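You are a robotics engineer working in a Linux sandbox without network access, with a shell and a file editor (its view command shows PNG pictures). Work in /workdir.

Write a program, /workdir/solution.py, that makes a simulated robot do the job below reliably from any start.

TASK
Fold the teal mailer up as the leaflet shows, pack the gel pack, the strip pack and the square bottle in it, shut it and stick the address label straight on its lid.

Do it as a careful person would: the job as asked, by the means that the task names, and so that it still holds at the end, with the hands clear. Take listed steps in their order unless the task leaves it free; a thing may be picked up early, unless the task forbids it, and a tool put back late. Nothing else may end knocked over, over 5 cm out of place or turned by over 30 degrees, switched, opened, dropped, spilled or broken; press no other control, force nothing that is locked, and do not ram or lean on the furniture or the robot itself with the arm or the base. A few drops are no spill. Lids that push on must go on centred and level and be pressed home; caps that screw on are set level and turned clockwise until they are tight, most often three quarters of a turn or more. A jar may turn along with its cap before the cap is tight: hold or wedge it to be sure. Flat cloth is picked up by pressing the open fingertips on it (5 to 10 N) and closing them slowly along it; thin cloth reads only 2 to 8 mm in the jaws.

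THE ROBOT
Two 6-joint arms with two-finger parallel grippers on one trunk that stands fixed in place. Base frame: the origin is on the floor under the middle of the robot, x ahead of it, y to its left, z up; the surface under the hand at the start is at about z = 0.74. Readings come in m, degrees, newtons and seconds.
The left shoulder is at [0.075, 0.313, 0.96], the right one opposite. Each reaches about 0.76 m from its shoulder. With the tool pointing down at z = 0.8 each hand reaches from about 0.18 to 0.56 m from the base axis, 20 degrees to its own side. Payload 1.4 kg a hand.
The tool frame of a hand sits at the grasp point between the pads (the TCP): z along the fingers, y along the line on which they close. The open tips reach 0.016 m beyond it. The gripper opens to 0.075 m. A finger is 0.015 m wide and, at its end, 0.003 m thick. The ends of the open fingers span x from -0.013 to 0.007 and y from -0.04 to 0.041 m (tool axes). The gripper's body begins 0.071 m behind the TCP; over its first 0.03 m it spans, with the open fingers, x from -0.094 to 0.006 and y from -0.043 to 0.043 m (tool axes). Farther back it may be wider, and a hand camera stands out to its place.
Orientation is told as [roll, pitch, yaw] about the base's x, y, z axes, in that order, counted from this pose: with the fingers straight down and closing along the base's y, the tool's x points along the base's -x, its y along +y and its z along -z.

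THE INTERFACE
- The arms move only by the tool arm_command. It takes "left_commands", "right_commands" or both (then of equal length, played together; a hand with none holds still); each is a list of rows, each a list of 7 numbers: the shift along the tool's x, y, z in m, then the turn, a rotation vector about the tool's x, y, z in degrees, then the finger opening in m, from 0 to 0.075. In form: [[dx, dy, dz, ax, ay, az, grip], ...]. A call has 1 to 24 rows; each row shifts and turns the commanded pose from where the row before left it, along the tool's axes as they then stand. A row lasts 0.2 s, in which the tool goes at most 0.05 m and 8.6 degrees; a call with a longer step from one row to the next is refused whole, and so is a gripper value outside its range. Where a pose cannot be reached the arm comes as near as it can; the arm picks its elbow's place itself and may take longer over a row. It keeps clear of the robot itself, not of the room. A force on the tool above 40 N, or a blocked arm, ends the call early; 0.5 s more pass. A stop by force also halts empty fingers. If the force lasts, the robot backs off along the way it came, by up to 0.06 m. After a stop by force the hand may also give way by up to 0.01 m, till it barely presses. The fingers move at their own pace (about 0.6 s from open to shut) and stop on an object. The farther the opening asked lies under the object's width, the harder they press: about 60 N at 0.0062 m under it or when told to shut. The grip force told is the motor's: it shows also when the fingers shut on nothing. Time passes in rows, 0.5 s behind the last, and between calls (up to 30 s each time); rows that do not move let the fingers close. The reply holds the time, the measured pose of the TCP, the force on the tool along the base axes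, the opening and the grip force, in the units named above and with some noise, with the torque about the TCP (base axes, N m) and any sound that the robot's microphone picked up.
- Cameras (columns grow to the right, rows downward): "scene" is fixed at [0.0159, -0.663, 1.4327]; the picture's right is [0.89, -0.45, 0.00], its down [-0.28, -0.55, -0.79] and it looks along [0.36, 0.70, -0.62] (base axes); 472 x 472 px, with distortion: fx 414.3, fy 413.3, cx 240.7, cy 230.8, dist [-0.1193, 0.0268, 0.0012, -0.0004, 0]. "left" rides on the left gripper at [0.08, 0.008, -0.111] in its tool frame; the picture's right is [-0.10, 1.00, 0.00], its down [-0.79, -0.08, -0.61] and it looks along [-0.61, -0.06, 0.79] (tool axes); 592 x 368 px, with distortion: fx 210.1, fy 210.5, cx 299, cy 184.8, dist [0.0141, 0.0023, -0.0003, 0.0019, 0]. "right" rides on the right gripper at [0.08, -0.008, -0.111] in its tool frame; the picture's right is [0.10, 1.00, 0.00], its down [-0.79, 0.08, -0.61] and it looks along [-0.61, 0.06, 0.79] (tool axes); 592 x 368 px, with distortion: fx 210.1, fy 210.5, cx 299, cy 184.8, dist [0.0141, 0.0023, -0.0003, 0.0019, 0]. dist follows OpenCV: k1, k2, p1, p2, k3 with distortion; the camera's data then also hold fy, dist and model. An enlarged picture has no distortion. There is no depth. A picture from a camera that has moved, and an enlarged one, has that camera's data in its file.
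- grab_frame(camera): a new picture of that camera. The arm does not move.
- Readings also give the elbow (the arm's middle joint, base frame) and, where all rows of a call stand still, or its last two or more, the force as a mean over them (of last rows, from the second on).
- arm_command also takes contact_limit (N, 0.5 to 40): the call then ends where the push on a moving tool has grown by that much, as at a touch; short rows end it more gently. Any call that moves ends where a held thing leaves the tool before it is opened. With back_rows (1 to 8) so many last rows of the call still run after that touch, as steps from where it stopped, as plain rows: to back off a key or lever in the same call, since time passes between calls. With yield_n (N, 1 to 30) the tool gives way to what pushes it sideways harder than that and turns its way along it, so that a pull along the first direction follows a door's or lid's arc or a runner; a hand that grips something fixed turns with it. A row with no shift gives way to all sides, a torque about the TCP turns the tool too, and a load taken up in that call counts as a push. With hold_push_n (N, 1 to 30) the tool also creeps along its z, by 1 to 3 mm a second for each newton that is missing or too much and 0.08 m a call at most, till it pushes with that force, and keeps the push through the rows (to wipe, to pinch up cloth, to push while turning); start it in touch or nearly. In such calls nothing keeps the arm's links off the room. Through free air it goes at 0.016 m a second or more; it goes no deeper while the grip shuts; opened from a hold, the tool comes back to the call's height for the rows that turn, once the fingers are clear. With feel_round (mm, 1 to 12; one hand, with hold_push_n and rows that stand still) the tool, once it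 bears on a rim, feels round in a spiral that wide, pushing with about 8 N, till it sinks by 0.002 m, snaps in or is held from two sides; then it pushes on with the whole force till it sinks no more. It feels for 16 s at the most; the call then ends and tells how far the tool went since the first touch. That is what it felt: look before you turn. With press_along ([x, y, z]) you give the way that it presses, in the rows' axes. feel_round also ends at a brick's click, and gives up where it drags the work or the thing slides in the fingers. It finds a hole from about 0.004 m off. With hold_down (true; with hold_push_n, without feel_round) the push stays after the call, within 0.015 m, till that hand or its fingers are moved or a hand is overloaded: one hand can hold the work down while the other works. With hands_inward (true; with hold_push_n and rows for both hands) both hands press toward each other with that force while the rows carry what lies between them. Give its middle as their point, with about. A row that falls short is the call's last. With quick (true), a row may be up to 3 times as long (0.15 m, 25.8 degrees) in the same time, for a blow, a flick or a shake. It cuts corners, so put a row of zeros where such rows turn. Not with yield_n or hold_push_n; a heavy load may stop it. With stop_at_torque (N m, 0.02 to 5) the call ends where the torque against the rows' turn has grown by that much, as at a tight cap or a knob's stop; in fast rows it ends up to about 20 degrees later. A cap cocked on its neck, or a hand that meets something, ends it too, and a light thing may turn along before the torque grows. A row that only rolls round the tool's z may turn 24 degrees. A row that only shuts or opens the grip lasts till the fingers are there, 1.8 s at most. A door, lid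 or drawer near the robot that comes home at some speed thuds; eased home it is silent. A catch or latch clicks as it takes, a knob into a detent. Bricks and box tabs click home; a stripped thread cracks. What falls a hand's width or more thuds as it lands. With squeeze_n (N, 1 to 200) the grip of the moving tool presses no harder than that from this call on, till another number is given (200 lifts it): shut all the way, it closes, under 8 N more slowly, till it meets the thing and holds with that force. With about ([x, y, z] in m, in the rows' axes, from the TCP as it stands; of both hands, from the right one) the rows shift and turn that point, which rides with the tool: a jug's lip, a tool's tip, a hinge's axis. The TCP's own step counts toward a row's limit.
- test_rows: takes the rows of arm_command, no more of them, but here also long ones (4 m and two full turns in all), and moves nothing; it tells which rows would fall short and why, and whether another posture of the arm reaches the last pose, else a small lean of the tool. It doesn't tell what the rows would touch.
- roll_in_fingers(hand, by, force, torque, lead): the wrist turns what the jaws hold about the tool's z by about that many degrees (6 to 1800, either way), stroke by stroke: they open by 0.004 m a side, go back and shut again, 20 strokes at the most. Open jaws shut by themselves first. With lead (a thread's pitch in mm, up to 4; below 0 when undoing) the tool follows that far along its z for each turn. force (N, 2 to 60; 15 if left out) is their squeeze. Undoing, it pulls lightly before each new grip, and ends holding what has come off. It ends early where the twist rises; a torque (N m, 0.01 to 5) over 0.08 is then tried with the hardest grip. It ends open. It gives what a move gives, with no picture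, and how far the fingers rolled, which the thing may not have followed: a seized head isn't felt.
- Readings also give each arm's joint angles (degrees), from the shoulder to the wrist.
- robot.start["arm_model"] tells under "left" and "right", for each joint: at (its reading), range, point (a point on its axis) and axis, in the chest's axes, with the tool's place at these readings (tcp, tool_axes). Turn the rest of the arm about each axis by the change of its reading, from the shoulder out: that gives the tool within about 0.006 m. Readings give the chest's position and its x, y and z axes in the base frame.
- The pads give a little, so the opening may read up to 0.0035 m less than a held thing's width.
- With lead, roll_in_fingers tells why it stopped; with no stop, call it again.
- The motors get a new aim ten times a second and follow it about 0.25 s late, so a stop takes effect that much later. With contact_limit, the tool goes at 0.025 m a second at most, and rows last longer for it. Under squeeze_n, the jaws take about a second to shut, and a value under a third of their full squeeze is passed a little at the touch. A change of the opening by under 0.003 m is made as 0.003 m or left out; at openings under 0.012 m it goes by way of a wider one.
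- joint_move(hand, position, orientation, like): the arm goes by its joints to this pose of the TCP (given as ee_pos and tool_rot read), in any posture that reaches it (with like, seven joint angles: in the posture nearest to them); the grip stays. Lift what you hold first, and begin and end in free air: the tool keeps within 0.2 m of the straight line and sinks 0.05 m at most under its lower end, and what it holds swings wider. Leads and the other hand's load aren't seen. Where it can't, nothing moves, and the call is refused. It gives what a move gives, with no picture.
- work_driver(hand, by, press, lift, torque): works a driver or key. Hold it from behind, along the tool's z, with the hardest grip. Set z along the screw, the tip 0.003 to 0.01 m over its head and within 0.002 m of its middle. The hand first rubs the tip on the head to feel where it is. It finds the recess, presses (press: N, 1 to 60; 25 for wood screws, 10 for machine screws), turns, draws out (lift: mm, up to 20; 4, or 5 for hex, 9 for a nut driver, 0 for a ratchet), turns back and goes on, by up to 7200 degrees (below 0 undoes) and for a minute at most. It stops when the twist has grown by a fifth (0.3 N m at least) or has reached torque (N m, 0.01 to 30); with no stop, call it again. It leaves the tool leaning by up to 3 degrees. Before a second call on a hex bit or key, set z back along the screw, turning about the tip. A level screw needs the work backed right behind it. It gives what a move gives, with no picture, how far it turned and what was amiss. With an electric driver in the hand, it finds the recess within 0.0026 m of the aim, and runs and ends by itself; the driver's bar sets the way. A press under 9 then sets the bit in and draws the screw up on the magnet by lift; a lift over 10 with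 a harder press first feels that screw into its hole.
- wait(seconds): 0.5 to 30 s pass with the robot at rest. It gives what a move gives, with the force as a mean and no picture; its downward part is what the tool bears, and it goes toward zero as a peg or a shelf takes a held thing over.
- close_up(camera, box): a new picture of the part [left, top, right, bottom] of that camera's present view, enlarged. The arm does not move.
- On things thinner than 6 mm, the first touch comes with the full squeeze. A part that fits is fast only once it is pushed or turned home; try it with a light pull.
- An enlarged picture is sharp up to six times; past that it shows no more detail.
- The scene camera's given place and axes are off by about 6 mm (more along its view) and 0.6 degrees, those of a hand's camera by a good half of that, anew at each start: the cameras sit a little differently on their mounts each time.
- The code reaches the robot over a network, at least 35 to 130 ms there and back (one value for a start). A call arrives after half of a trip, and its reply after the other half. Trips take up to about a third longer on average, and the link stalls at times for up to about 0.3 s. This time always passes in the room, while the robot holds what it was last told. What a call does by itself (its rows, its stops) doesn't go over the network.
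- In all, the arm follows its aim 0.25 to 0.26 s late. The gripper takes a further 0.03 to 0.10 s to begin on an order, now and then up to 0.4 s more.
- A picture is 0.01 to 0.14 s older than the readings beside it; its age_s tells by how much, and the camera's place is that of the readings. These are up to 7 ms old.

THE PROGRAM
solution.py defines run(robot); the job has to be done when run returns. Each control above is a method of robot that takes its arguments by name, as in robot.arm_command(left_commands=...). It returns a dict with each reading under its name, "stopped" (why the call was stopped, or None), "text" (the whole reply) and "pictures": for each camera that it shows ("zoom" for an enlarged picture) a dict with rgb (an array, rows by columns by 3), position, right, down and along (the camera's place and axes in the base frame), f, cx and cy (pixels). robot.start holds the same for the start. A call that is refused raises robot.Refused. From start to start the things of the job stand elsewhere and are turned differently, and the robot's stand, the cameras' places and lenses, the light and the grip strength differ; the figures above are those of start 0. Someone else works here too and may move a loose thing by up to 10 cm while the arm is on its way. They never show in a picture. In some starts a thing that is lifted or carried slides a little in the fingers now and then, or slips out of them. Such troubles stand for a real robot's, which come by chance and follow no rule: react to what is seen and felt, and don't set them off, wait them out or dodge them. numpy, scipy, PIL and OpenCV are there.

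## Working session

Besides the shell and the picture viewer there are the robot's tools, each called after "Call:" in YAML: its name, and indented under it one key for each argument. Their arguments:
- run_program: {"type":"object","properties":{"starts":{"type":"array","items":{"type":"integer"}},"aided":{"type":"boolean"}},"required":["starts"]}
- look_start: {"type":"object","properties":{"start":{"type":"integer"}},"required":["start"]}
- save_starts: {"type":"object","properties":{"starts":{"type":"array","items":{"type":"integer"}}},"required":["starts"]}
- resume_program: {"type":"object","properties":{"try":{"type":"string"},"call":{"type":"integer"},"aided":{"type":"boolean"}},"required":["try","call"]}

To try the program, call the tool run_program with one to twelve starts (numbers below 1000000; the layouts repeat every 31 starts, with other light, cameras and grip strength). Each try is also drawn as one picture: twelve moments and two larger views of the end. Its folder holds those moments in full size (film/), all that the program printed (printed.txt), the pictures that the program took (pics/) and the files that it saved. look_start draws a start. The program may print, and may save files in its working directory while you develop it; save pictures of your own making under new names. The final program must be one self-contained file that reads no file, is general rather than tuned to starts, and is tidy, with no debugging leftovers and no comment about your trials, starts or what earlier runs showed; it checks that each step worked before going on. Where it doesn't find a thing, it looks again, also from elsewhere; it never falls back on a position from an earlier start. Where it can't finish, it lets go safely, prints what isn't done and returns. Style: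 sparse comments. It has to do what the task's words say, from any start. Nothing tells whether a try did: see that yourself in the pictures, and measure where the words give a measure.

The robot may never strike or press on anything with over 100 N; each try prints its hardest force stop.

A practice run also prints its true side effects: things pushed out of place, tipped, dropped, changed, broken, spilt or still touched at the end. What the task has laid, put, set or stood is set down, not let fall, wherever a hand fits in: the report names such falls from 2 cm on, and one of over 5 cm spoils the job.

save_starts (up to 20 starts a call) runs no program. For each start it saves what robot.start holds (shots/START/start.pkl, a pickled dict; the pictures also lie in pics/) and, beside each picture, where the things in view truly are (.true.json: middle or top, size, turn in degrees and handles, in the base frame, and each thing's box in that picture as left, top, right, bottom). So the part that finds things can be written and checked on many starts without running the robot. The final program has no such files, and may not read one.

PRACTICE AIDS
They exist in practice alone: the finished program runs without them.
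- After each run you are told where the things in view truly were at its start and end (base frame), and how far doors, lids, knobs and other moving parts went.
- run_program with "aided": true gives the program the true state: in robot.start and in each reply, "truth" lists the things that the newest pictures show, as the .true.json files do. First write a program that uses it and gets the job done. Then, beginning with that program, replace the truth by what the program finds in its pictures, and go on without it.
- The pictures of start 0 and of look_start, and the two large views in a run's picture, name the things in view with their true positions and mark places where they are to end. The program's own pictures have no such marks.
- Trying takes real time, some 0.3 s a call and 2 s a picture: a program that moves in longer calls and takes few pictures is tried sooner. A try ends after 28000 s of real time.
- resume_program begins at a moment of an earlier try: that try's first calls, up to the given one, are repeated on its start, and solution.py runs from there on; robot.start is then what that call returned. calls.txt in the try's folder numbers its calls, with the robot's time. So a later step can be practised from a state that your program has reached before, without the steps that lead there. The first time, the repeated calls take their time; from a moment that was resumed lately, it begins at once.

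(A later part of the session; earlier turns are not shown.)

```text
truly, parts that move: teal mailer right inner wall turns from 90 (shut) to 0 (open) degrees: -0 at the start, -0 to 109.3 on the way, 93.4 at the end; teal mailer right wall top turns from 90 (shut) to 0 (open) degrees: -0 at the start, -0 to 99.1 on the way, 85.9 at the end; teal mailer right outer wall turns from 90 (shut) to 0 (open) degrees: -0 at the start, -0 to 90.5 on the way, 89.5 at the end; teal mailer right front ear turns from 90 (shut) to 0 (open) degrees: -0 at the start, -51.7 to 138.5 on the way, 89.5 at the end; teal mailer right back ear turns from 90 (shut) to 0 (open) degrees: -0 at the start, -1.2 to 149.3 on the way, 89.5 at the end; teal mailer left front ear turns from 90 (shut) to 0 (open) degrees: -0 at the start, -51.7 to 154.5 on the way, 89.5 at the end; teal mailer front wall turns from 90 (shut) to 0 (open) degrees: -0 at the start, -0 to 154.4 on the way, 89.2 at the end; teal mailer right lid wing turns from 90 (shut) to 0 (open) degrees: -0 at the start, -0 to 172 on the way, 103.2 at the end
The mailer is folded, packed, shut and labelled.

start 203: the program ran to its end; ended at 1003 s after 640 calls; force stops 0; side effects: none; picture: runs/150_start203/film.png
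truly, at the start (base frame, m): teal mailer middle [0.384, -0.064, 0.741], turned -111.0 degrees; gel pack middle [0.361, 0.333, 0.748], turned 31.0 degrees; teal mailer inside top [0.388, -0.065, 0.743], turned -111.0 degrees; strip pack middle [0.286, 0.216, 0.748], turned -140.0 degrees; square bottle middle [0.498, 0.177, 0.755], turned 150.0 degrees; address label middle [0.521, -0.327, 0.815], turned -125.0 degrees; teal mailer left front ear middle [0.352, 0.077, 0.741], turned to -0.0 degrees (shut 90.0, open 0.0); teal mailer left inner wall middle [0.454, 0.115, 0.741], turned to 0.0 degrees (shut 90.0, open 0.0); teal mailer right front ear middle [0.265, -0.144, 0.741], turned to -0.0 degrees (shut 90.0, open 0.0); teal mailer left wall top middle [0.443, 0.085, 0.741], turned to 0.0 degrees (shut 90.0, open 0.0); teal mailer right outer wall middle [0.338, -0.182, 0.741], turned to -0.0 degrees (shut 90.0, open 0.0); teal mailer left outer wall middle [0.431, 0.055, 0.741], turned to -0.0 degrees (shut 90.0, open 0.0); teal mailer front wall middle [0.307, -0.033, 0.741], turned to 0.0 degrees (shut 90.0, open 0.0); teal mailer right wall top middle [0.326, -0.212, 0.741], turned to 0.0 degrees (shut 90.0, open 0.0); teal mailer right inner wall middle [0.315, -0.242, 0.741], turned to 0.0 degrees (shut 90.0, open 0.0); teal mailer right back ear middle [0.417, -0.204, 0.741], turned to 0.0 degrees (shut 90.0, open 0.0)
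truly, at the end (base frame, m): teal mailer middle [0.377, -0.003, 0.741], turned -91.0 degrees; address label middle [0.378, -0.023, 0.799], turned -91.0 degrees; teal mailer right wall top middle [0.376, -0.099, 0.8], turned to 80.3 degrees (shut 90.0, open 0.0); teal mailer right front ear middle [0.345, -0.098, 0.769], turned to 89.5 degrees (shut 90.0, open 0.0); teal mailer right outer wall middle [0.376, -0.102, 0.771], turned to 89.6 degrees (shut 90.0, open 0.0); teal mailer left wall top middle [0.379, 0.092, 0.799], turned to 92.6 degrees (shut 90.0, open 0.0); teal mailer right inner wall middle [0.376, -0.095, 0.772], turned to 98.9 degrees (shut 90.0, open 0.0); teal mailer left front ear middle [0.348, 0.092, 0.769], turned to 89.5 degrees (shut 90.0, open 0.0); teal mailer left outer wall middle [0.379, 0.095, 0.771], turned to 89.5 degrees (shut 90.0, open 0.0); teal mailer left inner wall middle [0.379, 0.088, 0.771], turned to 86.7 degrees (shut 90.0, open 0.0); teal mailer left lid wing middle [0.379, 0.079, 0.777], turned to 103.2 degrees (shut 90.0, open 0.0); label feeder middle [0.551, -0.348, 0.777], turned -125.0 degrees; teal mailer lid middle [0.378, -0.003, 0.797], turned to 91.4 degrees (shut 90.0, open 0.0); teal mailer front wall middle [0.323, -0.003, 0.77], turned to 89.3 degrees (shut 90.0, open 0.0); teal mailer tuck flap middle [0.326, -0.003, 0.769], turned to 88.1 degrees (shut 90.0, open 0.0); teal mailer back wall middle [0.431, -0.004, 0.771], turned to 91.1 degrees (shut 90.0, open 0.0)
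truly, parts that move: teal mailer left front ear turns from 90 (shut) to 0 (open) degrees: -0 at the start, -59.9 to 156.1 on the way, 89.5 at the end; teal mailer left inner wall turns from 90 (shut) to 0 (open) degrees: 0 at the start, 0 to 108.6 on the way, 86.7 at the end; teal mailer right front ear turns from 90 (shut) to 0 (open) degrees: -0 at the start, -59.9 to 138.6 on the way, 89.5 at the end; teal mailer left wall top turns from 90 (shut) to 0 (open) degrees: 0 at the start, 0 to 99 on the way, 92.6 at the end; teal mailer right outer wall turns from 90 (shut) to 0 (open) degrees: -0 at the start, -0 to 90.5 on the way, 89.6 at the end; teal mailer left outer wall turns from 90 (shut) to 0 (open) degrees: -0 at the start, -0 to 90.5 on the way, 89.5 at the end; teal mailer front wall turns from 90 (shut) to 0 (open) degrees: 0 at the start, 0 to 156.8 on the way, 89.3 at the end; teal mailer right wall top turns from 90 (shut) to 0 (open) degrees: 0 at the start, 0 to 98.9 on the way, 80.3 at the end
The mailer is folded, packed, shut and labelled.

start 204: the program ran to its end; ended at 1039 s after 650 calls; force stops 0; side effects: none; picture: runs/150_start204/film.png
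truly, at the start (base frame, m): teal mailer middle [0.349, -0.051, 0.741], turned -115.0 degrees; gel pack middle [0.444, 0.295, 0.748], turned 134.0 degrees; teal mailer inside top [0.353, -0.052, 0.743], turned -115.0 degrees; strip pack middle [0.594, 0.229, 0.748], turned -99.0 degrees; square bottle middle [0.316, 0.258, 0.755], turned 109.0 degrees; address label middle [0.461, -0.397, 0.815], turned -115.0 degrees; teal mailer right outer wall middle [0.296, -0.167, 0.741], turned to -0.0 degrees (shut 90.0, open 0.0); teal mailer right wall top middle [0.283, -0.196, 0.741], turned to 0.0 degrees (shut 90.0, open 0.0); teal mailer right front ear middle [0.226, -0.125, 0.741], turned to -0.0 degrees (shut 90.0, open 0.0); teal mailer right back ear middle [0.374, -0.192, 0.741], turned to 0.0 degrees (shut 90.0, open 0.0); teal mailer right inner wall middle [0.27, -0.225, 0.741], turned to 0.0 degrees (shut 90.0, open 0.0); teal mailer front wall middle [0.274, -0.016, 0.741], turned to 0.0 degrees (shut 90.0, open 0.0); teal mailer back wall middle [0.425, -0.085, 0.741], turned to -0.0 degrees (shut 90.0, open 0.0); teal mailer right lid wing middle [0.455, -0.218, 0.741], turned to 0.0 degrees (shut 90.0, open 0.0); teal mailer lid middle [0.499, -0.119, 0.741], turned to -0.0 degrees (shut 90.0, open 0.0); teal mailer left outer wall middle [0.402, 0.065, 0.741], turned to -0.0 degrees (shut 90.0, open 0.0)
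truly, at the end (base frame, m): teal mailer middle [0.407, 0.0, 0.741], turned -84.0 degrees; address label middle [0.409, -0.024, 0.799], turned -85.0 degrees; teal mailer left wall top middle [0.397, 0.094, 0.8], turned to 89.6 degrees (shut 90.0, open 0.0); teal mailer right wall top middle [0.418, -0.095, 0.8], turned to 89.1 degrees (shut 90.0, open 0.0); teal mailer right front ear middle [0.387, -0.098, 0.769], turned to 89.5 degrees (shut 90.0, open 0.0); teal mailer left front ear middle [0.367, 0.091, 0.769], turned to 89.5 degrees (shut 90.0, open 0.0); teal mailer left outer wall middle [0.397, 0.098, 0.771], turned to 89.5 degrees (shut 90.0, open 0.0); teal mailer right outer wall middle [0.418, -0.098, 0.771], turned to 89.5 degrees (shut 90.0, open 0.0); label feeder middle [0.495, -0.412, 0.777], turned -115.0 degrees; teal mailer left inner wall middle [0.398, 0.091, 0.771], turned to 89.7 degrees (shut 90.0, open 0.0); teal mailer right inner wall middle [0.417, -0.091, 0.771], turned to 90.2 degrees (shut 90.0, open 0.0); teal mailer left lid wing middle [0.399, 0.081, 0.777], turned to 103.3 degrees (shut 90.0, open 0.0); teal mailer front wall middle [0.353, -0.006, 0.77], turned to 89.3 degrees (shut 90.0, open 0.0); teal mailer tuck flap middle [0.356, -0.006, 0.769], turned to 88.1 degrees (shut 90.0, open 0.0); teal mailer lid middle [0.408, 0.0, 0.797], turned to 91.4 degrees (shut 90.0, open 0.0); teal mailer back wall middle [0.461, 0.006, 0.771], turned to 91.1 degrees (shut 90.0, open 0.0)
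truly, parts that move: teal mailer right outer wall turns from 90 (shut) to 0 (open) degrees: -0 at the start, -0 to 90.4 on the way, 89.5 at the end; teal mailer right wall top turns from 90 (shut) to 0 (open) degrees: 0 at the start, 0 to 98 on the way, 89.1 at the end; teal mailer right front ear turns from 90 (shut) to 0 (open) degrees: -0 at the start, -50.9 to 139.1 on the way, 89.5 at the end; teal mailer right back ear turns from 90 (shut) to 0 (open) degrees: 0 at the start, 0 to 149 on the way, 89.5 at the end; teal mailer right inner wall turns from 90 (shut) to 0 (open) degrees: 0 at the start, 0 to 105.7 on the way, 90.2 at the end; teal mailer front wall turns from 90 (shut) to 0 (open) degrees: 0 at the start, 0 to 154.1 on the way, 89.3 at the end; teal mailer back wall turns from 90 (shut) to 0 (open) degrees: -0 at the start, -1.1 to 132 on the way, 91.1 at the end; teal mailer right lid wing turns from 90 (shut) to 0 (open) degrees: 0 at the start, 0 to 172 on the way, 103.2 at the end
The mailer is folded, packed, shut and labelled.

start 205: the program ran to its end; ended at 1017 s after 626 calls; force stops 0; side effects: none; picture: runs/150_start205/film.png
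truly, at the start (base frame, m): teal mailer middle [0.42, -0.015, 0.741], turned -103.0 degrees; gel pack middle [0.636, 0.212, 0.748], turned -163.0 degrees; teal mailer inside top [0.424, -0.016, 0.743], turned -103.0 degrees; strip pack middle [0.453, 0.272, 0.748], turned -94.0 degrees; square bottle middle [0.378, 0.226, 0.755], turned -90.0 degrees; address label middle [0.64, -0.417, 0.815], turned -112.0 degrees; teal mailer right front ear middle [0.314, -0.112, 0.741], turned to -0.0 degrees (shut 90.0, open 0.0); teal mailer right outer wall middle [0.391, -0.14, 0.741], turned to -0.0 degrees (shut 90.0, open 0.0); teal mailer right wall top middle [0.384, -0.171, 0.741], turned to 0.0 degrees (shut 90.0, open 0.0); teal mailer right inner wall middle [0.376, -0.202, 0.741], turned to 0.0 degrees (shut 90.0, open 0.0); teal mailer front wall middle [0.34, 0.003, 0.741], turned to 0.0 degrees (shut 90.0, open 0.0); teal mailer right back ear middle [0.473, -0.15, 0.741], turned to 0.0 degrees (shut 90.0, open 0.0); teal mailer back wall middle [0.501, -0.034, 0.741], turned to -0.0 degrees (shut 90.0, open 0.0); manifold lid middle [0.393, 0.674, 0.765], turned -90.0 degrees; teal mailer right lid wing middle [0.556, -0.158, 0.741], turned to 0.0 degrees (shut 90.0, open 0.0); teal mailer left front ear middle [0.368, 0.119, 0.741], turned to -0.0 degrees (shut 90.0, open 0.0)
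truly, at the end (base frame, m): teal mailer middle [0.411, -0.013, 0.741], turned -84.0 degrees; address label middle [0.413, -0.036, 0.799], turned -85.0 degrees; teal mailer right wall top middle [0.42, -0.108, 0.799], turned to 90.8 degrees (shut 90.0, open 0.0); teal mailer left wall top middle [0.402, 0.082, 0.8], turned to 81.9 degrees (shut 90.0, open 0.0); teal mailer right front ear middle [0.39, -0.111, 0.769], turned to 89.5 degrees (shut 90.0, open 0.0); teal mailer left front ear middle [0.371, 0.079, 0.769], turned to 89.5 degrees (shut 90.0, open 0.0); teal mailer right outer wall middle [0.421, -0.111, 0.771], turned to 89.5 degrees (shut 90.0, open 0.0); teal mailer left outer wall middle [0.401, 0.085, 0.771], turned to 89.6 degrees (shut 90.0, open 0.0); teal mailer right inner wall middle [0.42, -0.104, 0.771], turned to 88.5 degrees (shut 90.0, open 0.0); teal mailer left inner wall middle [0.402, 0.078, 0.772], turned to 97.4 degrees (shut 90.0, open 0.0); teal mailer left lid wing middle [0.403, 0.069, 0.777], turned to 103.2 degrees (shut 90.0, open 0.0); teal mailer front wall middle [0.357, -0.018, 0.77], turned to 89.1 degrees (shut 90.0, open 0.0); teal mailer tuck flap middle [0.36, -0.018, 0.769], turned to 88.3 degrees (shut 90.0, open 0.0); teal mailer lid middle [0.411, -0.013, 0.797], turned to 91.2 degrees (shut 90.0, open 0.0); teal mailer back wall middle [0.464, -0.008, 0.771], turned to 91.3 degrees (shut 90.0, open 0.0); manifold lid middle [0.393, 0.674, 0.765], turned -90.0 degrees
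truly, parts that move: teal mailer right front ear turns from 90 (shut) to 0 (open) degrees: -0 at the start, -47.9 to 138.3 on the way, 89.5 at the end; teal mailer right outer wall turns from 90 (shut) to 0 (open) degrees: -0 at the start, -0.2 to 90.5 on the way, 89.5 at the end; teal mailer right wall top turns from 90 (shut) to 0 (open) degrees: 0 at the start, 0 to 98.5 on the way, 90.8 at the end; teal mailer right inner wall turns from 90 (shut) to 0 (open) degrees: 0 at the start, 0 to 104.2 on the way, 88.5 at the end; teal mailer front wall turns from 90 (shut) to 0 (open) degrees: 0 at the start, 0 to 153.3 on the way, 89.1 at the end; teal mailer right back ear turns from 90 (shut) to 0 (open) degrees: 0 at the start, -1.3 to 153.4 on the way, 89.5 at the end; teal mailer back wall turns from 90 (shut) to 0 (open) degrees: -0 at the start, -1.3 to 136.2 on the way, 91.3 at the end; teal mailer right lid wing turns from 90 (shut) to 0 (open) degrees: 0 at the start, 0 to 172 on the way, 103.2 at the end
The mailer is folded, packed, shut and labelled.

start 206: the program ran to its end; ended at 1051 s after 664 calls; force stops 0; side effects: none; picture: runs/150_start206/film.png
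truly, at the start (base frame, m): teal mailer middle [0.358, -0.155, 0.742], turned -56.0 degrees; gel pack middle [0.423, 0.174, 0.748], turned -161.0 degrees; teal mailer inside top [0.362, -0.153, 0.743], turned -56.0 degrees; strip pack middle [0.388, 0.281, 0.748], turned 96.0 degrees; square bottle middle [0.313, 0.133, 0.755], turned -64.0 degrees; address label middle [0.499, -0.391, 0.815], turned -114.0 degrees; teal mailer left inner wall middle [0.25, 0.003, 0.742], turned to -0.0 degrees (shut 90.0, open 0.0); teal mailer front wall middle [0.29, -0.202, 0.742], turned to -0.0 degrees (shut 90.0, open 0.0); teal mailer left back ear middle [0.359, -0.011, 0.742], turned to -0.0 degrees (shut 90.0, open 0.0); teal mailer left wall top middle [0.268, -0.023, 0.742], turned to -0.0 degrees (shut 90.0, open 0.0); teal mailer left lid wing middle [0.434, 0.028, 0.742], turned to -0.0 degrees (shut 90.0, open 0.0); teal mailer left front ear middle [0.224, -0.103, 0.742], turned to -0.0 degrees (shut 90.0, open 0.0); teal mailer left outer wall middle [0.286, -0.05, 0.742], turned to -0.0 degrees (shut 90.0, open 0.0); teal mailer back wall middle [0.427, -0.108, 0.742], turned to -0.0 degrees (shut 90.0, open 0.0); teal mailer right front ear middle [0.358, -0.299, 0.742], turned to -0.0 degrees (shut 90.0, open 0.0); teal mailer right outer wall middle [0.43, -0.26, 0.742], turned to -0.0 degrees (shut 90.0, open 0.0)
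truly, at the end (base frame, m): teal mailer middle [0.382, -0.014, 0.741], turned -88.0 degrees; address label middle [0.38, -0.033, 0.799], turned -88.0 degrees; teal mailer right wall top middle [0.385, -0.109, 0.799], turned to 90.9 degrees (shut 90.0, open 0.0); teal mailer right front ear middle [0.354, -0.11, 0.769], turned to 89.5 degrees (shut 90.0, open 0.0); teal mailer left wall top middle [0.379, 0.082, 0.8], turned to 80.5 degrees (shut 90.0, open 0.0); teal mailer right outer wall middle [0.385, -0.112, 0.771], turned to 89.5 degrees (shut 90.0, open 0.0); teal mailer right inner wall middle [0.385, -0.105, 0.771], turned to 88.4 degrees (shut 90.0, open 0.0); teal mailer left front ear middle [0.348, 0.08, 0.769], turned to 89.5 degrees (shut 90.0, open 0.0); teal mailer left outer wall middle [0.379, 0.085, 0.771], turned to 89.6 degrees (shut 90.0, open 0.0); teal mailer left inner wall middle [0.379, 0.078, 0.772], turned to 98.7 degrees (shut 90.0, open 0.0); teal mailer left lid wing middle [0.38, 0.069, 0.777], turned to 103.3 degrees (shut 90.0, open 0.0); label feeder middle [0.533, -0.406, 0.777], turned -114.0 degrees; teal mailer lid middle [0.382, -0.014, 0.797], turned to 91.3 degrees (shut 90.0, open 0.0); teal mailer front wall middle [0.327, -0.015, 0.77], turned to 89.2 degrees (shut 90.0, open 0.0); teal mailer tuck flap middle [0.33, -0.015, 0.769], turned to 88.2 degrees (shut 90.0, open 0.0); teal mailer back wall middle [0.435, -0.012, 0.771], turned to 91.2 degrees (shut 90.0, open 0.0)
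truly, parts that move: teal mailer left inner wall turns from 90 (shut) to 0 (open) degrees: -0 at the start, -0 to 113.6 on the way, 98.7 at the end; teal mailer front wall turns from 90 (shut) to 0 (open) degrees: -0 at the start, -0 to 154.8 on the way, 89.2 at the end; teal mailer left back ear turns from 90 (shut) to 0 (open) degrees: -0 at the start, -0 to 140.4 on the way, 89.5 at the end; teal mailer left wall top turns from 90 (shut) to 0 (open) degrees: -0 at the start, -0 to 98.2 on the way, 80.5 at the end; teal mailer left lid wing turns from 90 (shut) to 0 (open) degrees: -0 at the start, -1.3 to 172 on the way, 103.3 at the end; teal mailer left front ear turns from 90 (shut) to 0 (open) degrees: -0 at the start, -53.2 to 160.2 on the way, 89.5 at the end; teal mailer left outer wall turns from 90 (shut) to 0 (open) degrees: -0 at the start, -0 to 90.5 on the way, 89.6 at the end; teal mailer back wall turns from 90 (shut) to 0 (open) degrees: -0 at the start, -2 to 132.4 on the way, 91.2 at the end
The mailer is folded, packed, shut and labelled.

start 207: the program ran to its end; ended at 946 s after 631 calls; force stops 0; side effects: none; picture: runs/150_start207/film.png
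truly, at the start (base frame, m): teal mailer middle [0.379, 0.04, 0.741], turned -90.0 degrees; gel pack middle [0.576, 0.208, 0.748], turned 174.0 degrees; teal mailer inside top [0.383, 0.04, 0.743], turned -90.0 degrees; strip pack middle [0.293, 0.217, 0.75], turned -175.0 degrees; square bottle middle [0.369, 0.342, 0.755], turned -138.0 degrees; address label middle [0.517, -0.312, 0.815], turned -79.0 degrees; teal mailer right front ear middle [0.298, -0.079, 0.741], turned to -0.0 degrees (shut 90.0, open 0.0); teal mailer right outer wall middle [0.379, -0.087, 0.741], turned to -0.0 degrees (shut 90.0, open 0.0); teal mailer right wall top middle [0.38, -0.12, 0.741], turned to 0.0 degrees (shut 90.0, open 0.0); teal mailer left inner wall middle [0.379, 0.232, 0.741], turned to 0.0 degrees (shut 90.0, open 0.0); teal mailer right inner wall middle [0.38, -0.151, 0.741], turned to 0.0 degrees (shut 90.0, open 0.0); teal mailer left front ear middle [0.297, 0.159, 0.741], turned to -0.0 degrees (shut 90.0, open 0.0); teal mailer left wall top middle [0.379, 0.2, 0.741], turned to 0.0 degrees (shut 90.0, open 0.0); teal mailer left outer wall middle [0.379, 0.168, 0.741], turned to -0.0 degrees (shut 90.0, open 0.0); teal mailer front wall middle [0.296, 0.04, 0.741], turned to 0.0 degrees (shut 90.0, open 0.0); teal mailer right back ear middle [0.461, -0.078, 0.741], turned to 0.0 degrees (shut 90.0, open 0.0)
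truly, at the end (base frame, m): teal mailer middle [0.374, 0.002, 0.741], turned -87.0 degrees; address label middle [0.375, -0.016, 0.799], turned -84.0 degrees; teal mailer right wall top middle [0.378, -0.093, 0.799], turned to 91.7 degrees (shut 90.0, open 0.0); teal mailer right front ear middle [0.348, -0.095, 0.769], turned to 89.5 degrees (shut 90.0, open 0.0); teal mailer left wall top middle [0.369, 0.097, 0.799], turned to 91.9 degrees (shut 90.0, open 0.0); teal mailer right outer wall middle [0.378, -0.096, 0.771], turned to 89.5 degrees (shut 90.0, open 0.0); teal mailer right inner wall middle [0.378, -0.089, 0.771], turned to 87.6 degrees (shut 90.0, open 0.0); teal mailer left front ear middle [0.338, 0.095, 0.769], turned to 89.5 degrees (shut 90.0, open 0.0); teal mailer left outer wall middle [0.369, 0.1, 0.771], turned to 89.5 degrees (shut 90.0, open 0.0); teal mailer left inner wall middle [0.369, 0.093, 0.771], turned to 87.4 degrees (shut 90.0, open 0.0); teal mailer left lid wing middle [0.37, 0.084, 0.777], turned to 103.3 degrees (shut 90.0, open 0.0); label feeder middle [0.554, -0.305, 0.777], turned -79.0 degrees; teal mailer lid middle [0.374, 0.002, 0.797], turned to 91.4 degrees (shut 90.0, open 0.0); teal mailer front wall middle [0.319, -0.001, 0.77], turned to 89.3 degrees (shut 90.0, open 0.0); teal mailer tuck flap middle [0.322, -0.001, 0.769], turned to 88.1 degrees (shut 90.0, open 0.0); teal mailer back wall middle [0.427, 0.005, 0.771], turned to 91.1 degrees (shut 90.0, open 0.0)
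truly, parts that move: teal mailer right front ear turns from 90 (shut) to 0 (open) degrees: -0 at the start, -55 to 137.6 on the way, 89.5 at the end; teal mailer right outer wall turns from 90 (shut) to 0 (open) degrees: -0 at the start, -0 to 90.5 on the way, 89.5 at the end; teal mailer right wall top turns from 90 (shut) to 0 (open) degrees: 0 at the start, 0 to 98.8 on the way, 91.7 at the end; teal mailer left inner wall turns from 90 (shut) to 0 (open) degrees: 0 at the start, 0 to 107.9 on the way, 87.4 at the end; teal mailer right inner wall turns from 90 (shut) to 0 (open) degrees: 0 at the start, 0 to 107 on the way, 87.6 at the end; teal mailer left front ear turns from 90 (shut) to 0 (open) degrees: -0 at the start, -55 to 162.9 on the way, 89.5 at the end; teal mailer left wall top turns from 90 (shut) to 0 (open) degrees: 0 at the start, 0 to 99.2 on the way, 91.9 at the end; teal mailer left outer wall turns from 90 (shut) to 0 (open) degrees: -0 at the start, -0 to 90.5 on the way, 89.5 at the end
The mailer is folded, packed, shut and labelled.

start 1025: the program ran to its end; ended at 1003 s after 651 calls; force stops 0; side effects: none; picture: runs/150_start1025/film.png
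truly, at the start (base frame, m): teal mailer middle [0.463, 0.005, 0.741], turned -92.0 degrees; gel pack middle [0.575, 0.401, 0.748], turned 18.0 degrees; teal mailer inside top [0.467, 0.005, 0.743], turned -92.0 degrees; strip pack middle [0.446, 0.375, 0.748], turned 92.0 degrees; square bottle middle [0.378, 0.274, 0.755], turned 161.0 degrees; address label middle [0.491, -0.381, 0.815], turned -102.0 degrees; manifold lid middle [0.393, 0.774, 0.765], turned -90.0 degrees; label feeder middle [0.527, -0.389, 0.777], turned -102.0 degrees; teal mailer right inner wall middle [0.458, -0.187, 0.741], turned to 0.0 degrees (shut 90.0, open 0.0); teal mailer right wall top middle [0.459, -0.155, 0.741], turned to 0.0 degrees (shut 90.0, open 0.0); stopcock holder middle [0.5, 0.79, 0.748], turned -90.0 degrees; teal mailer right front ear middle [0.378, -0.112, 0.741], turned to -0.0 degrees (shut 90.0, open 0.0); teal mailer right outer wall middle [0.46, -0.123, 0.741], turned to -0.0 degrees (shut 90.0, open 0.0); teal mailer right back ear middle [0.541, -0.116, 0.741], turned to 0.0 degrees (shut 90.0, open 0.0); gauge holder middle [0.59, 0.81, 0.749], turned -90.0 degrees
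truly, at the end (base frame, m): teal mailer middle [0.387, -0.001, 0.741], turned -87.0 degrees; address label middle [0.396, -0.016, 0.799], turned -83.0 degrees; teal mailer right wall top middle [0.393, -0.096, 0.799], turned to 90.9 degrees (shut 90.0, open 0.0); teal mailer right front ear middle [0.362, -0.098, 0.769], turned to 89.5 degrees (shut 90.0, open 0.0); teal mailer left wall top middle [0.382, 0.094, 0.8], turned to 80.7 degrees (shut 90.0, open 0.0); teal mailer right outer wall middle [0.393, -0.099, 0.771], turned to 89.5 degrees (shut 90.0, open 0.0); teal mailer right inner wall middle [0.393, -0.092, 0.771], turned to 88.4 degrees (shut 90.0, open 0.0); teal mailer left front ear middle [0.351, 0.092, 0.769], turned to 89.5 degrees (shut 90.0, open 0.0); teal mailer left outer wall middle [0.381, 0.098, 0.771], turned to 89.6 degrees (shut 90.0, open 0.0); teal mailer left inner wall middle [0.382, 0.09, 0.772], turned to 98.5 degrees (shut 90.0, open 0.0); teal mailer left lid wing middle [0.383, 0.081, 0.777], turned to 103.3 degrees (shut 90.0, open 0.0); label feeder middle [0.528, -0.389, 0.777], turned -102.0 degrees; teal mailer lid middle [0.388, -0.001, 0.797], turned to 91.4 degrees (shut 90.0, open 0.0); teal mailer front wall middle [0.333, -0.004, 0.77], turned to 89.3 degrees (shut 90.0, open 0.0); teal mailer tuck flap middle [0.336, -0.004, 0.769], turned to 88.1 degrees (shut 90.0, open 0.0); teal mailer back wall middle [0.441, 0.002, 0.771], turned to 91.1 degrees (shut 90.0, open 0.0)
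truly, parts that move: teal mailer right inner wall turns from 90 (shut) to 0 (open) degrees: 0 at the start, 0 to 109 on the way, 88.4 at the end; teal mailer right wall top turns from 90 (shut) to 0 (open) degrees: 0 at the start, 0 to 99.1 on the way, 90.9 at the end; teal mailer right front ear turns from 90 (shut) to 0 (open) degrees: -0 at the start, -51 to 141 on the way, 89.5 at the end; teal mailer right outer wall turns from 90 (shut) to 0 (open) degrees: -0 at the start, -0 to 90.5 on the way, 89.5 at the end; teal mailer right back ear turns from 90 (shut) to 0 (open) degrees: 0 at the start, 0 to 148.3 on the way, 89.5 at the end; teal mailer left front ear turns from 90 (shut) to 0 (open) degrees: -0 at the start, -51 to 155.7 on the way, 89.5 at the end; teal mailer left inner wall turns from 90 (shut) to 0 (open) degrees: 0 at the start, 0 to 108.7 on the way, 98.5 at the end; teal mailer left wall top turns from 90 (shut) to 0 (open) degrees: 0 at the start, 0 to 99.3 on the way, 80.7 at the end
Stopped: the label sits 8 mm and 3 degrees off its place. Not done: stick the label straight.

start 1031: the program ran to its end; ended at 1040 s after 672 calls; force stops 0; side effects: none; picture: runs/150_start1031/film.png
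truly, at the start (base frame, m): teal mailer middle [0.306, 0.038, 0.741], turned -103.0 degrees; gel pack middle [0.53, 0.139, 0.75], turned -23.0 degrees; teal mailer inside top [0.31, 0.037, 0.743], turned -103.0 degrees; strip pack middle [0.548, 0.256, 0.748], turned -48.0 degrees; square bottle middle [0.305, 0.366, 0.755], turned 125.0 degrees; address label middle [0.378, -0.392, 0.815], turned -59.0 degrees; teal mailer right back ear middle [0.358, -0.097, 0.741], turned to -0.0 degrees (shut 90.0, open 0.0); teal mailer left inner wall middle [0.35, 0.224, 0.741], turned to -0.0 degrees (shut 90.0, open 0.0); teal mailer right outer wall middle [0.277, -0.086, 0.741], turned to 0.0 degrees (shut 90.0, open 0.0); teal mailer right wall top middle [0.27, -0.118, 0.741], turned to 0.0 degrees (shut 90.0, open 0.0); teal mailer left wall top middle [0.343, 0.193, 0.741], turned to -0.0 degrees (shut 90.0, open 0.0); teal mailer right inner wall middle [0.262, -0.149, 0.741], turned to 0.0 degrees (shut 90.0, open 0.0); teal mailer left outer wall middle [0.335, 0.162, 0.741], turned to -0.0 degrees (shut 90.0, open 0.0); teal mailer left front ear middle [0.254, 0.172, 0.741], turned to -0.0 degrees (shut 90.0, open 0.0); teal mailer right lid wing middle [0.442, -0.106, 0.741], turned to 0.0 degrees (shut 90.0, open 0.0); teal mailer back wall middle [0.387, 0.019, 0.741], turned to 0.0 degrees (shut 90.0, open 0.0)
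truly, at the end (base frame, m): teal mailer middle [0.428, -0.007, 0.741], turned -78.0 degrees; address label middle [0.43, -0.027, 0.799], turned -78.0 degrees; label feeder middle [0.41, -0.373, 0.777], turned -59.0 degrees; teal mailer left wall top middle [0.408, 0.086, 0.8], turned to 84.3 degrees (shut 90.0, open 0.0); teal mailer left front ear middle [0.378, 0.08, 0.769], turned to 89.5 degrees (shut 90.0, open 0.0); teal mailer right wall top middle [0.447, -0.1, 0.8], turned to 87.0 degrees (shut 90.0, open 0.0); teal mailer left outer wall middle [0.407, 0.089, 0.771], turned to 89.5 degrees (shut 90.0, open 0.0); teal mailer right front ear middle [0.417, -0.107, 0.769], turned to 89.5 degrees (shut 90.0, open 0.0); teal mailer left inner wall middle [0.409, 0.082, 0.772], turned to 95.0 degrees (shut 90.0, open 0.0); teal mailer left lid wing middle [0.412, 0.073, 0.777], turned to 103.3 degrees (shut 90.0, open 0.0); teal mailer right outer wall middle [0.448, -0.104, 0.771], turned to 89.5 degrees (shut 90.0, open 0.0); teal mailer right inner wall middle [0.446, -0.097, 0.771], turned to 92.2 degrees (shut 90.0, open 0.0); teal mailer front wall middle [0.374, -0.018, 0.77], turned to 89.3 degrees (shut 90.0, open 0.0); teal mailer tuck flap middle [0.377, -0.018, 0.769], turned to 88.2 degrees (shut 90.0, open 0.0); teal mailer lid middle [0.428, -0.007, 0.797], turned to 91.4 degrees (shut 90.0, open 0.0); teal mailer back wall middle [0.48, 0.004, 0.771], turned to 91.1 degrees (shut 90.0, open 0.0)
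truly, parts that move: teal mailer right back ear turns from 90 (shut) to 0 (open) degrees: -0 at the start, -1 to 152.4 on the way, 89.5 at the end; teal mailer left inner wall turns from 90 (shut) to 0 (open) degrees: -0 at the start, -0.1 to 101.5 on the way, 95 at the end; teal mailer right outer wall turns from 90 (shut) to 0 (open) degrees: 0 at the start, 0 to 90.5 on the way, 89.5 at the end; teal mailer right wall top turns from 90 (shut) to 0 (open) degrees: 0 at the start, 0 to 99.3 on the way, 87 at the end; teal mailer left wall top turns from 90 (shut) to 0 (open) degrees: -0 at the start, -0.1 to 99.4 on the way, 84.3 at the end; teal mailer right inner wall turns from 90 (shut) to 0 (open) degrees: 0 at the start, 0 to 99.6 on the way, 92.2 at the end; teal mailer left outer wall turns from 90 (shut) to 0 (open) degrees: -0 at the start, -0 to 90.5 on the way, 89.5 at the end; teal mailer left front ear turns from 90 (shut) to 0 (open) degrees: -0 at the start, -50.3 to 151.1 on the way, 89.5 at the end
The mailer is folded, packed, shut and labelled.

start 1017: the program ran to its end; ended at 994 s after 618 calls; force stops 0; side effects: none; picture: runs/150_start1017/film.png
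truly, at the start (base frame, m): teal mailer middle [0.461, -0.19, 0.741], turned -86.0 degrees; gel pack middle [0.649, 0.195, 0.748], turned 21.0 degrees; teal mailer inside top [0.465, -0.189, 0.743], turned -86.0 degrees; strip pack middle [0.532, 0.152, 0.748], turned -115.0 degrees; square bottle middle [0.396, 0.109, 0.755], turned -140.0 degrees; address label middle [0.613, -0.503, 0.815], turned -80.0 degrees; teal mailer front wall middle [0.379, -0.196, 0.741], turned to 0.0 degrees (shut 90.0, open 0.0); teal mailer left front ear middle [0.371, -0.077, 0.741], turned to -0.0 degrees (shut 90.0, open 0.0); teal mailer right front ear middle [0.389, -0.314, 0.741], turned to -0.0 degrees (shut 90.0, open 0.0); teal mailer left outer wall middle [0.452, -0.063, 0.741], turned to -0.0 degrees (shut 90.0, open 0.0); teal mailer right outer wall middle [0.471, -0.317, 0.741], turned to -0.0 degrees (shut 90.0, open 0.0); teal mailer left wall top middle [0.449, -0.03, 0.741], turned to 0.0 degrees (shut 90.0, open 0.0); teal mailer back wall middle [0.544, -0.184, 0.741], turned to -0.0 degrees (shut 90.0, open 0.0); teal mailer right wall top middle [0.473, -0.349, 0.741], turned to 0.0 degrees (shut 90.0, open 0.0); teal mailer left inner wall middle [0.447, 0.001, 0.741], turned to 0.0 degrees (shut 90.0, open 0.0); teal mailer left back ear middle [0.534, -0.065, 0.741], turned to 0.0 degrees (shut 90.0, open 0.0)
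truly, at the end (base frame, m): teal mailer middle [0.385, -0.01, 0.741], turned -92.0 degrees; address label middle [0.382, -0.029, 0.799], turned -90.0 degrees; teal mailer right wall top middle [0.382, -0.105, 0.799], turned to 91.5 degrees (shut 90.0, open 0.0); teal mailer left wall top middle [0.387, 0.085, 0.8], turned to 84.8 degrees (shut 90.0, open 0.0); teal mailer right front ear middle [0.352, -0.104, 0.769], turned to 89.5 degrees (shut 90.0, open 0.0); teal mailer right outer wall middle [0.382, -0.108, 0.771], turned to 89.5 degrees (shut 90.0, open 0.0); teal mailer left front ear middle [0.357, 0.086, 0.769], turned to 89.5 degrees (shut 90.0, open 0.0); teal mailer right inner wall middle [0.382, -0.101, 0.771], turned to 87.8 degrees (shut 90.0, open 0.0); teal mailer left outer wall middle [0.387, 0.089, 0.771], turned to 89.5 degrees (shut 90.0, open 0.0); teal mailer left inner wall middle [0.387, 0.082, 0.772], turned to 94.4 degrees (shut 90.0, open 0.0); teal mailer left lid wing middle [0.388, 0.072, 0.777], turned to 103.3 degrees (shut 90.0, open 0.0); teal mailer lid middle [0.385, -0.01, 0.797], turned to 91.3 degrees (shut 90.0, open 0.0); teal mailer front wall middle [0.33, -0.008, 0.77], turned to 89.2 degrees (shut 90.0, open 0.0); teal mailer tuck flap middle [0.333, -0.008, 0.769], turned to 88.2 degrees (shut 90.0, open 0.0); teal mailer back wall middle [0.438, -0.011, 0.771], turned to 91.2 degrees (shut 90.0, open 0.0); manifold lid middle [0.393, 0.624, 0.765], turned -90.0 degrees
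truly, parts that move: teal mailer front wall turns from 90 (shut) to 0 (open) degrees: 0 at the start, 0 to 155.7 on the way, 89.2 at the end; teal mailer left front ear turns from 90 (shut) to 0 (open) degrees: -0 at the start, -56.2 to 160.5 on the way, 89.5 at the end; teal mailer right front ear turns from 90 (shut) to 0 (open) degrees: -0 at the start, -56.2 to 139.6 on the way, 89.5 at the end; teal mailer left outer wall turns from 90 (shut) to 0 (open) degrees: -0 at the start, -0 to 90.5 on the way, 89.5 at the end; teal mailer right outer wall turns from 90 (shut) to 0 (open) degrees: -0 at the start, -0 to 90.5 on the way, 89.5 at the end; teal mailer left wall top turns from 90 (shut) to 0 (open) degrees: 0 at the start, 0 to 99.3 on the way, 84.8 at the end; teal mailer back wall turns from 90 (shut) to 0 (open) degrees: -0 at the start, -1.4 to 133 on the way, 91.2 at the end; teal mailer right wall top turns from 90 (shut) to 0 (open) degrees: 0 at the start, 0 to 98.7 on the way, 91.5 at the end
The mailer is folded, packed, shut and labelled.

start 1024: the program ran to its end; ended at 959 s after 635 calls; force stops 0; side effects: none; picture: runs/150_start1024/film.png
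truly, at the start (base frame, m): teal mailer middle [0.447, 0.064, 0.741], turned -68.0 degrees; gel pack middle [0.645, 0.327, 0.748], turned 159.0 degrees; teal mailer inside top [0.45, 0.065, 0.743], turned -68.0 degrees; strip pack middle [0.534, 0.384, 0.748], turned 103.0 degrees; square bottle middle [0.447, 0.461, 0.755], turned -31.0 degrees; address label middle [0.402, -0.277, 0.815], turned -102.0 degrees; teal mailer left inner wall middle [0.375, 0.241, 0.741], turned to 0.0 degrees (shut 90.0, open 0.0); teal mailer left wall top middle [0.387, 0.212, 0.741], turned to 0.0 degrees (shut 90.0, open 0.0); teal mailer left outer wall middle [0.399, 0.182, 0.741], turned to -0.0 degrees (shut 90.0, open 0.0); teal mailer front wall middle [0.37, 0.033, 0.741], turned to 0.0 degrees (shut 90.0, open 0.0); teal mailer left back ear middle [0.478, 0.204, 0.741], turned to 0.0 degrees (shut 90.0, open 0.0); teal mailer left front ear middle [0.327, 0.143, 0.741], turned to -0.0 degrees (shut 90.0, open 0.0); teal mailer right front ear middle [0.415, -0.077, 0.741], turned to -0.0 degrees (shut 90.0, open 0.0); teal mailer left lid wing middle [0.559, 0.225, 0.741], turned to 0.0 degrees (shut 90.0, open 0.0); teal mailer right outer wall middle [0.494, -0.055, 0.741], turned to -0.0 degrees (shut 90.0, open 0.0); teal mailer back wall middle [0.524, 0.095, 0.741], turned to -0.0 degrees (shut 90.0, open 0.0)
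truly, at the end (base frame, m): teal mailer middle [0.373, -0.011, 0.741], turned -90.0 degrees; address label middle [0.37, -0.031, 0.799], turned -88.0 degrees; label feeder middle [0.439, -0.286, 0.777], turned -101.0 degrees; teal mailer right wall top middle [0.373, -0.106, 0.799], turned to 91.8 degrees (shut 90.0, open 0.0); teal mailer left wall top middle [0.374, 0.084, 0.799], turned to 92.0 degrees (shut 90.0, open 0.0); teal mailer right front ear middle [0.342, -0.106, 0.769], turned to 89.5 degrees (shut 90.0, open 0.0); teal mailer right outer wall middle [0.373, -0.11, 0.771], turned to 89.5 degrees (shut 90.0, open 0.0); teal mailer left front ear middle [0.343, 0.084, 0.769], turned to 89.5 degrees (shut 90.0, open 0.0); teal mailer right inner wall middle [0.373, -0.103, 0.771], turned to 87.4 degrees (shut 90.0, open 0.0); teal mailer left outer wall middle [0.374, 0.087, 0.771], turned to 89.5 degrees (shut 90.0, open 0.0); teal mailer left inner wall middle [0.374, 0.08, 0.771], turned to 87.3 degrees (shut 90.0, open 0.0); teal mailer left lid wing middle [0.374, 0.071, 0.777], turned to 103.3 degrees (shut 90.0, open 0.0); teal mailer lid middle [0.374, -0.011, 0.797], turned to 91.4 degrees (shut 90.0, open 0.0); teal mailer front wall middle [0.319, -0.011, 0.77], turned to 89.2 degrees (shut 90.0, open 0.0); teal mailer tuck flap middle [0.322, -0.011, 0.769], turned to 88.2 degrees (shut 90.0, open 0.0); teal mailer back wall middle [0.427, -0.011, 0.771], turned to 91.2 degrees (shut 90.0, open 0.0)
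truly, parts that move: teal mailer left inner wall turns from 90 (shut) to 0 (open) degrees: 0 at the start, 0 to 100.3 on the way, 87.3 at the end; teal mailer left wall top turns from 90 (shut) to 0 (open) degrees: 0 at the start, 0 to 99.2 on the way, 92 at the end; teal mailer left outer wall turns from 90 (shut) to 0 (open) degrees: -0 at the start, -0 to 90.5 on the way, 89.5 at the end; teal mailer front wall turns from 90 (shut) to 0 (open) degrees: 0 at the start, 0 to 154.3 on the way, 89.2 at the end; teal mailer left back ear turns from 90 (shut) to 0 (open) degrees: 0 at the start, -0.2 to 147.3 on the way, 89.5 at the end; teal mailer left front ear turns from 90 (shut) to 0 (open) degrees: -0 at the start, -51.4 to 157 on the way, 89.5 at the end; teal mailer right front ear turns from 90 (shut) to 0 (open) degrees: -0 at the start, -51.4 to 141.4 on the way, 89.5 at the end; teal mailer left lid wing turns from 90 (shut) to 0 (open) degrees: 0 at the start, -3.4 to 172 on the way, 103.3 at the end
The mailer is folded, packed, shut and labelled.
```

```bash
cd /workdir; for d in runs/150_*; do echo "== $d"; grep -hE "^[0-9 .]*(SLIP|lost|regained|hang|miss|done|hover)" $d/log.txt | cut -c1-170 | head -20; done 2>&1 | head -150
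```

```text
== runs/150_start1017
== runs/150_start1024
== runs/150_start1025
== runs/150_start1031
== runs/150_start200
== runs/150_start201
== runs/150_start202
== runs/150_start203
== runs/150_start204
== runs/150_start205
== runs/150_start206
== runs/150_start207
```

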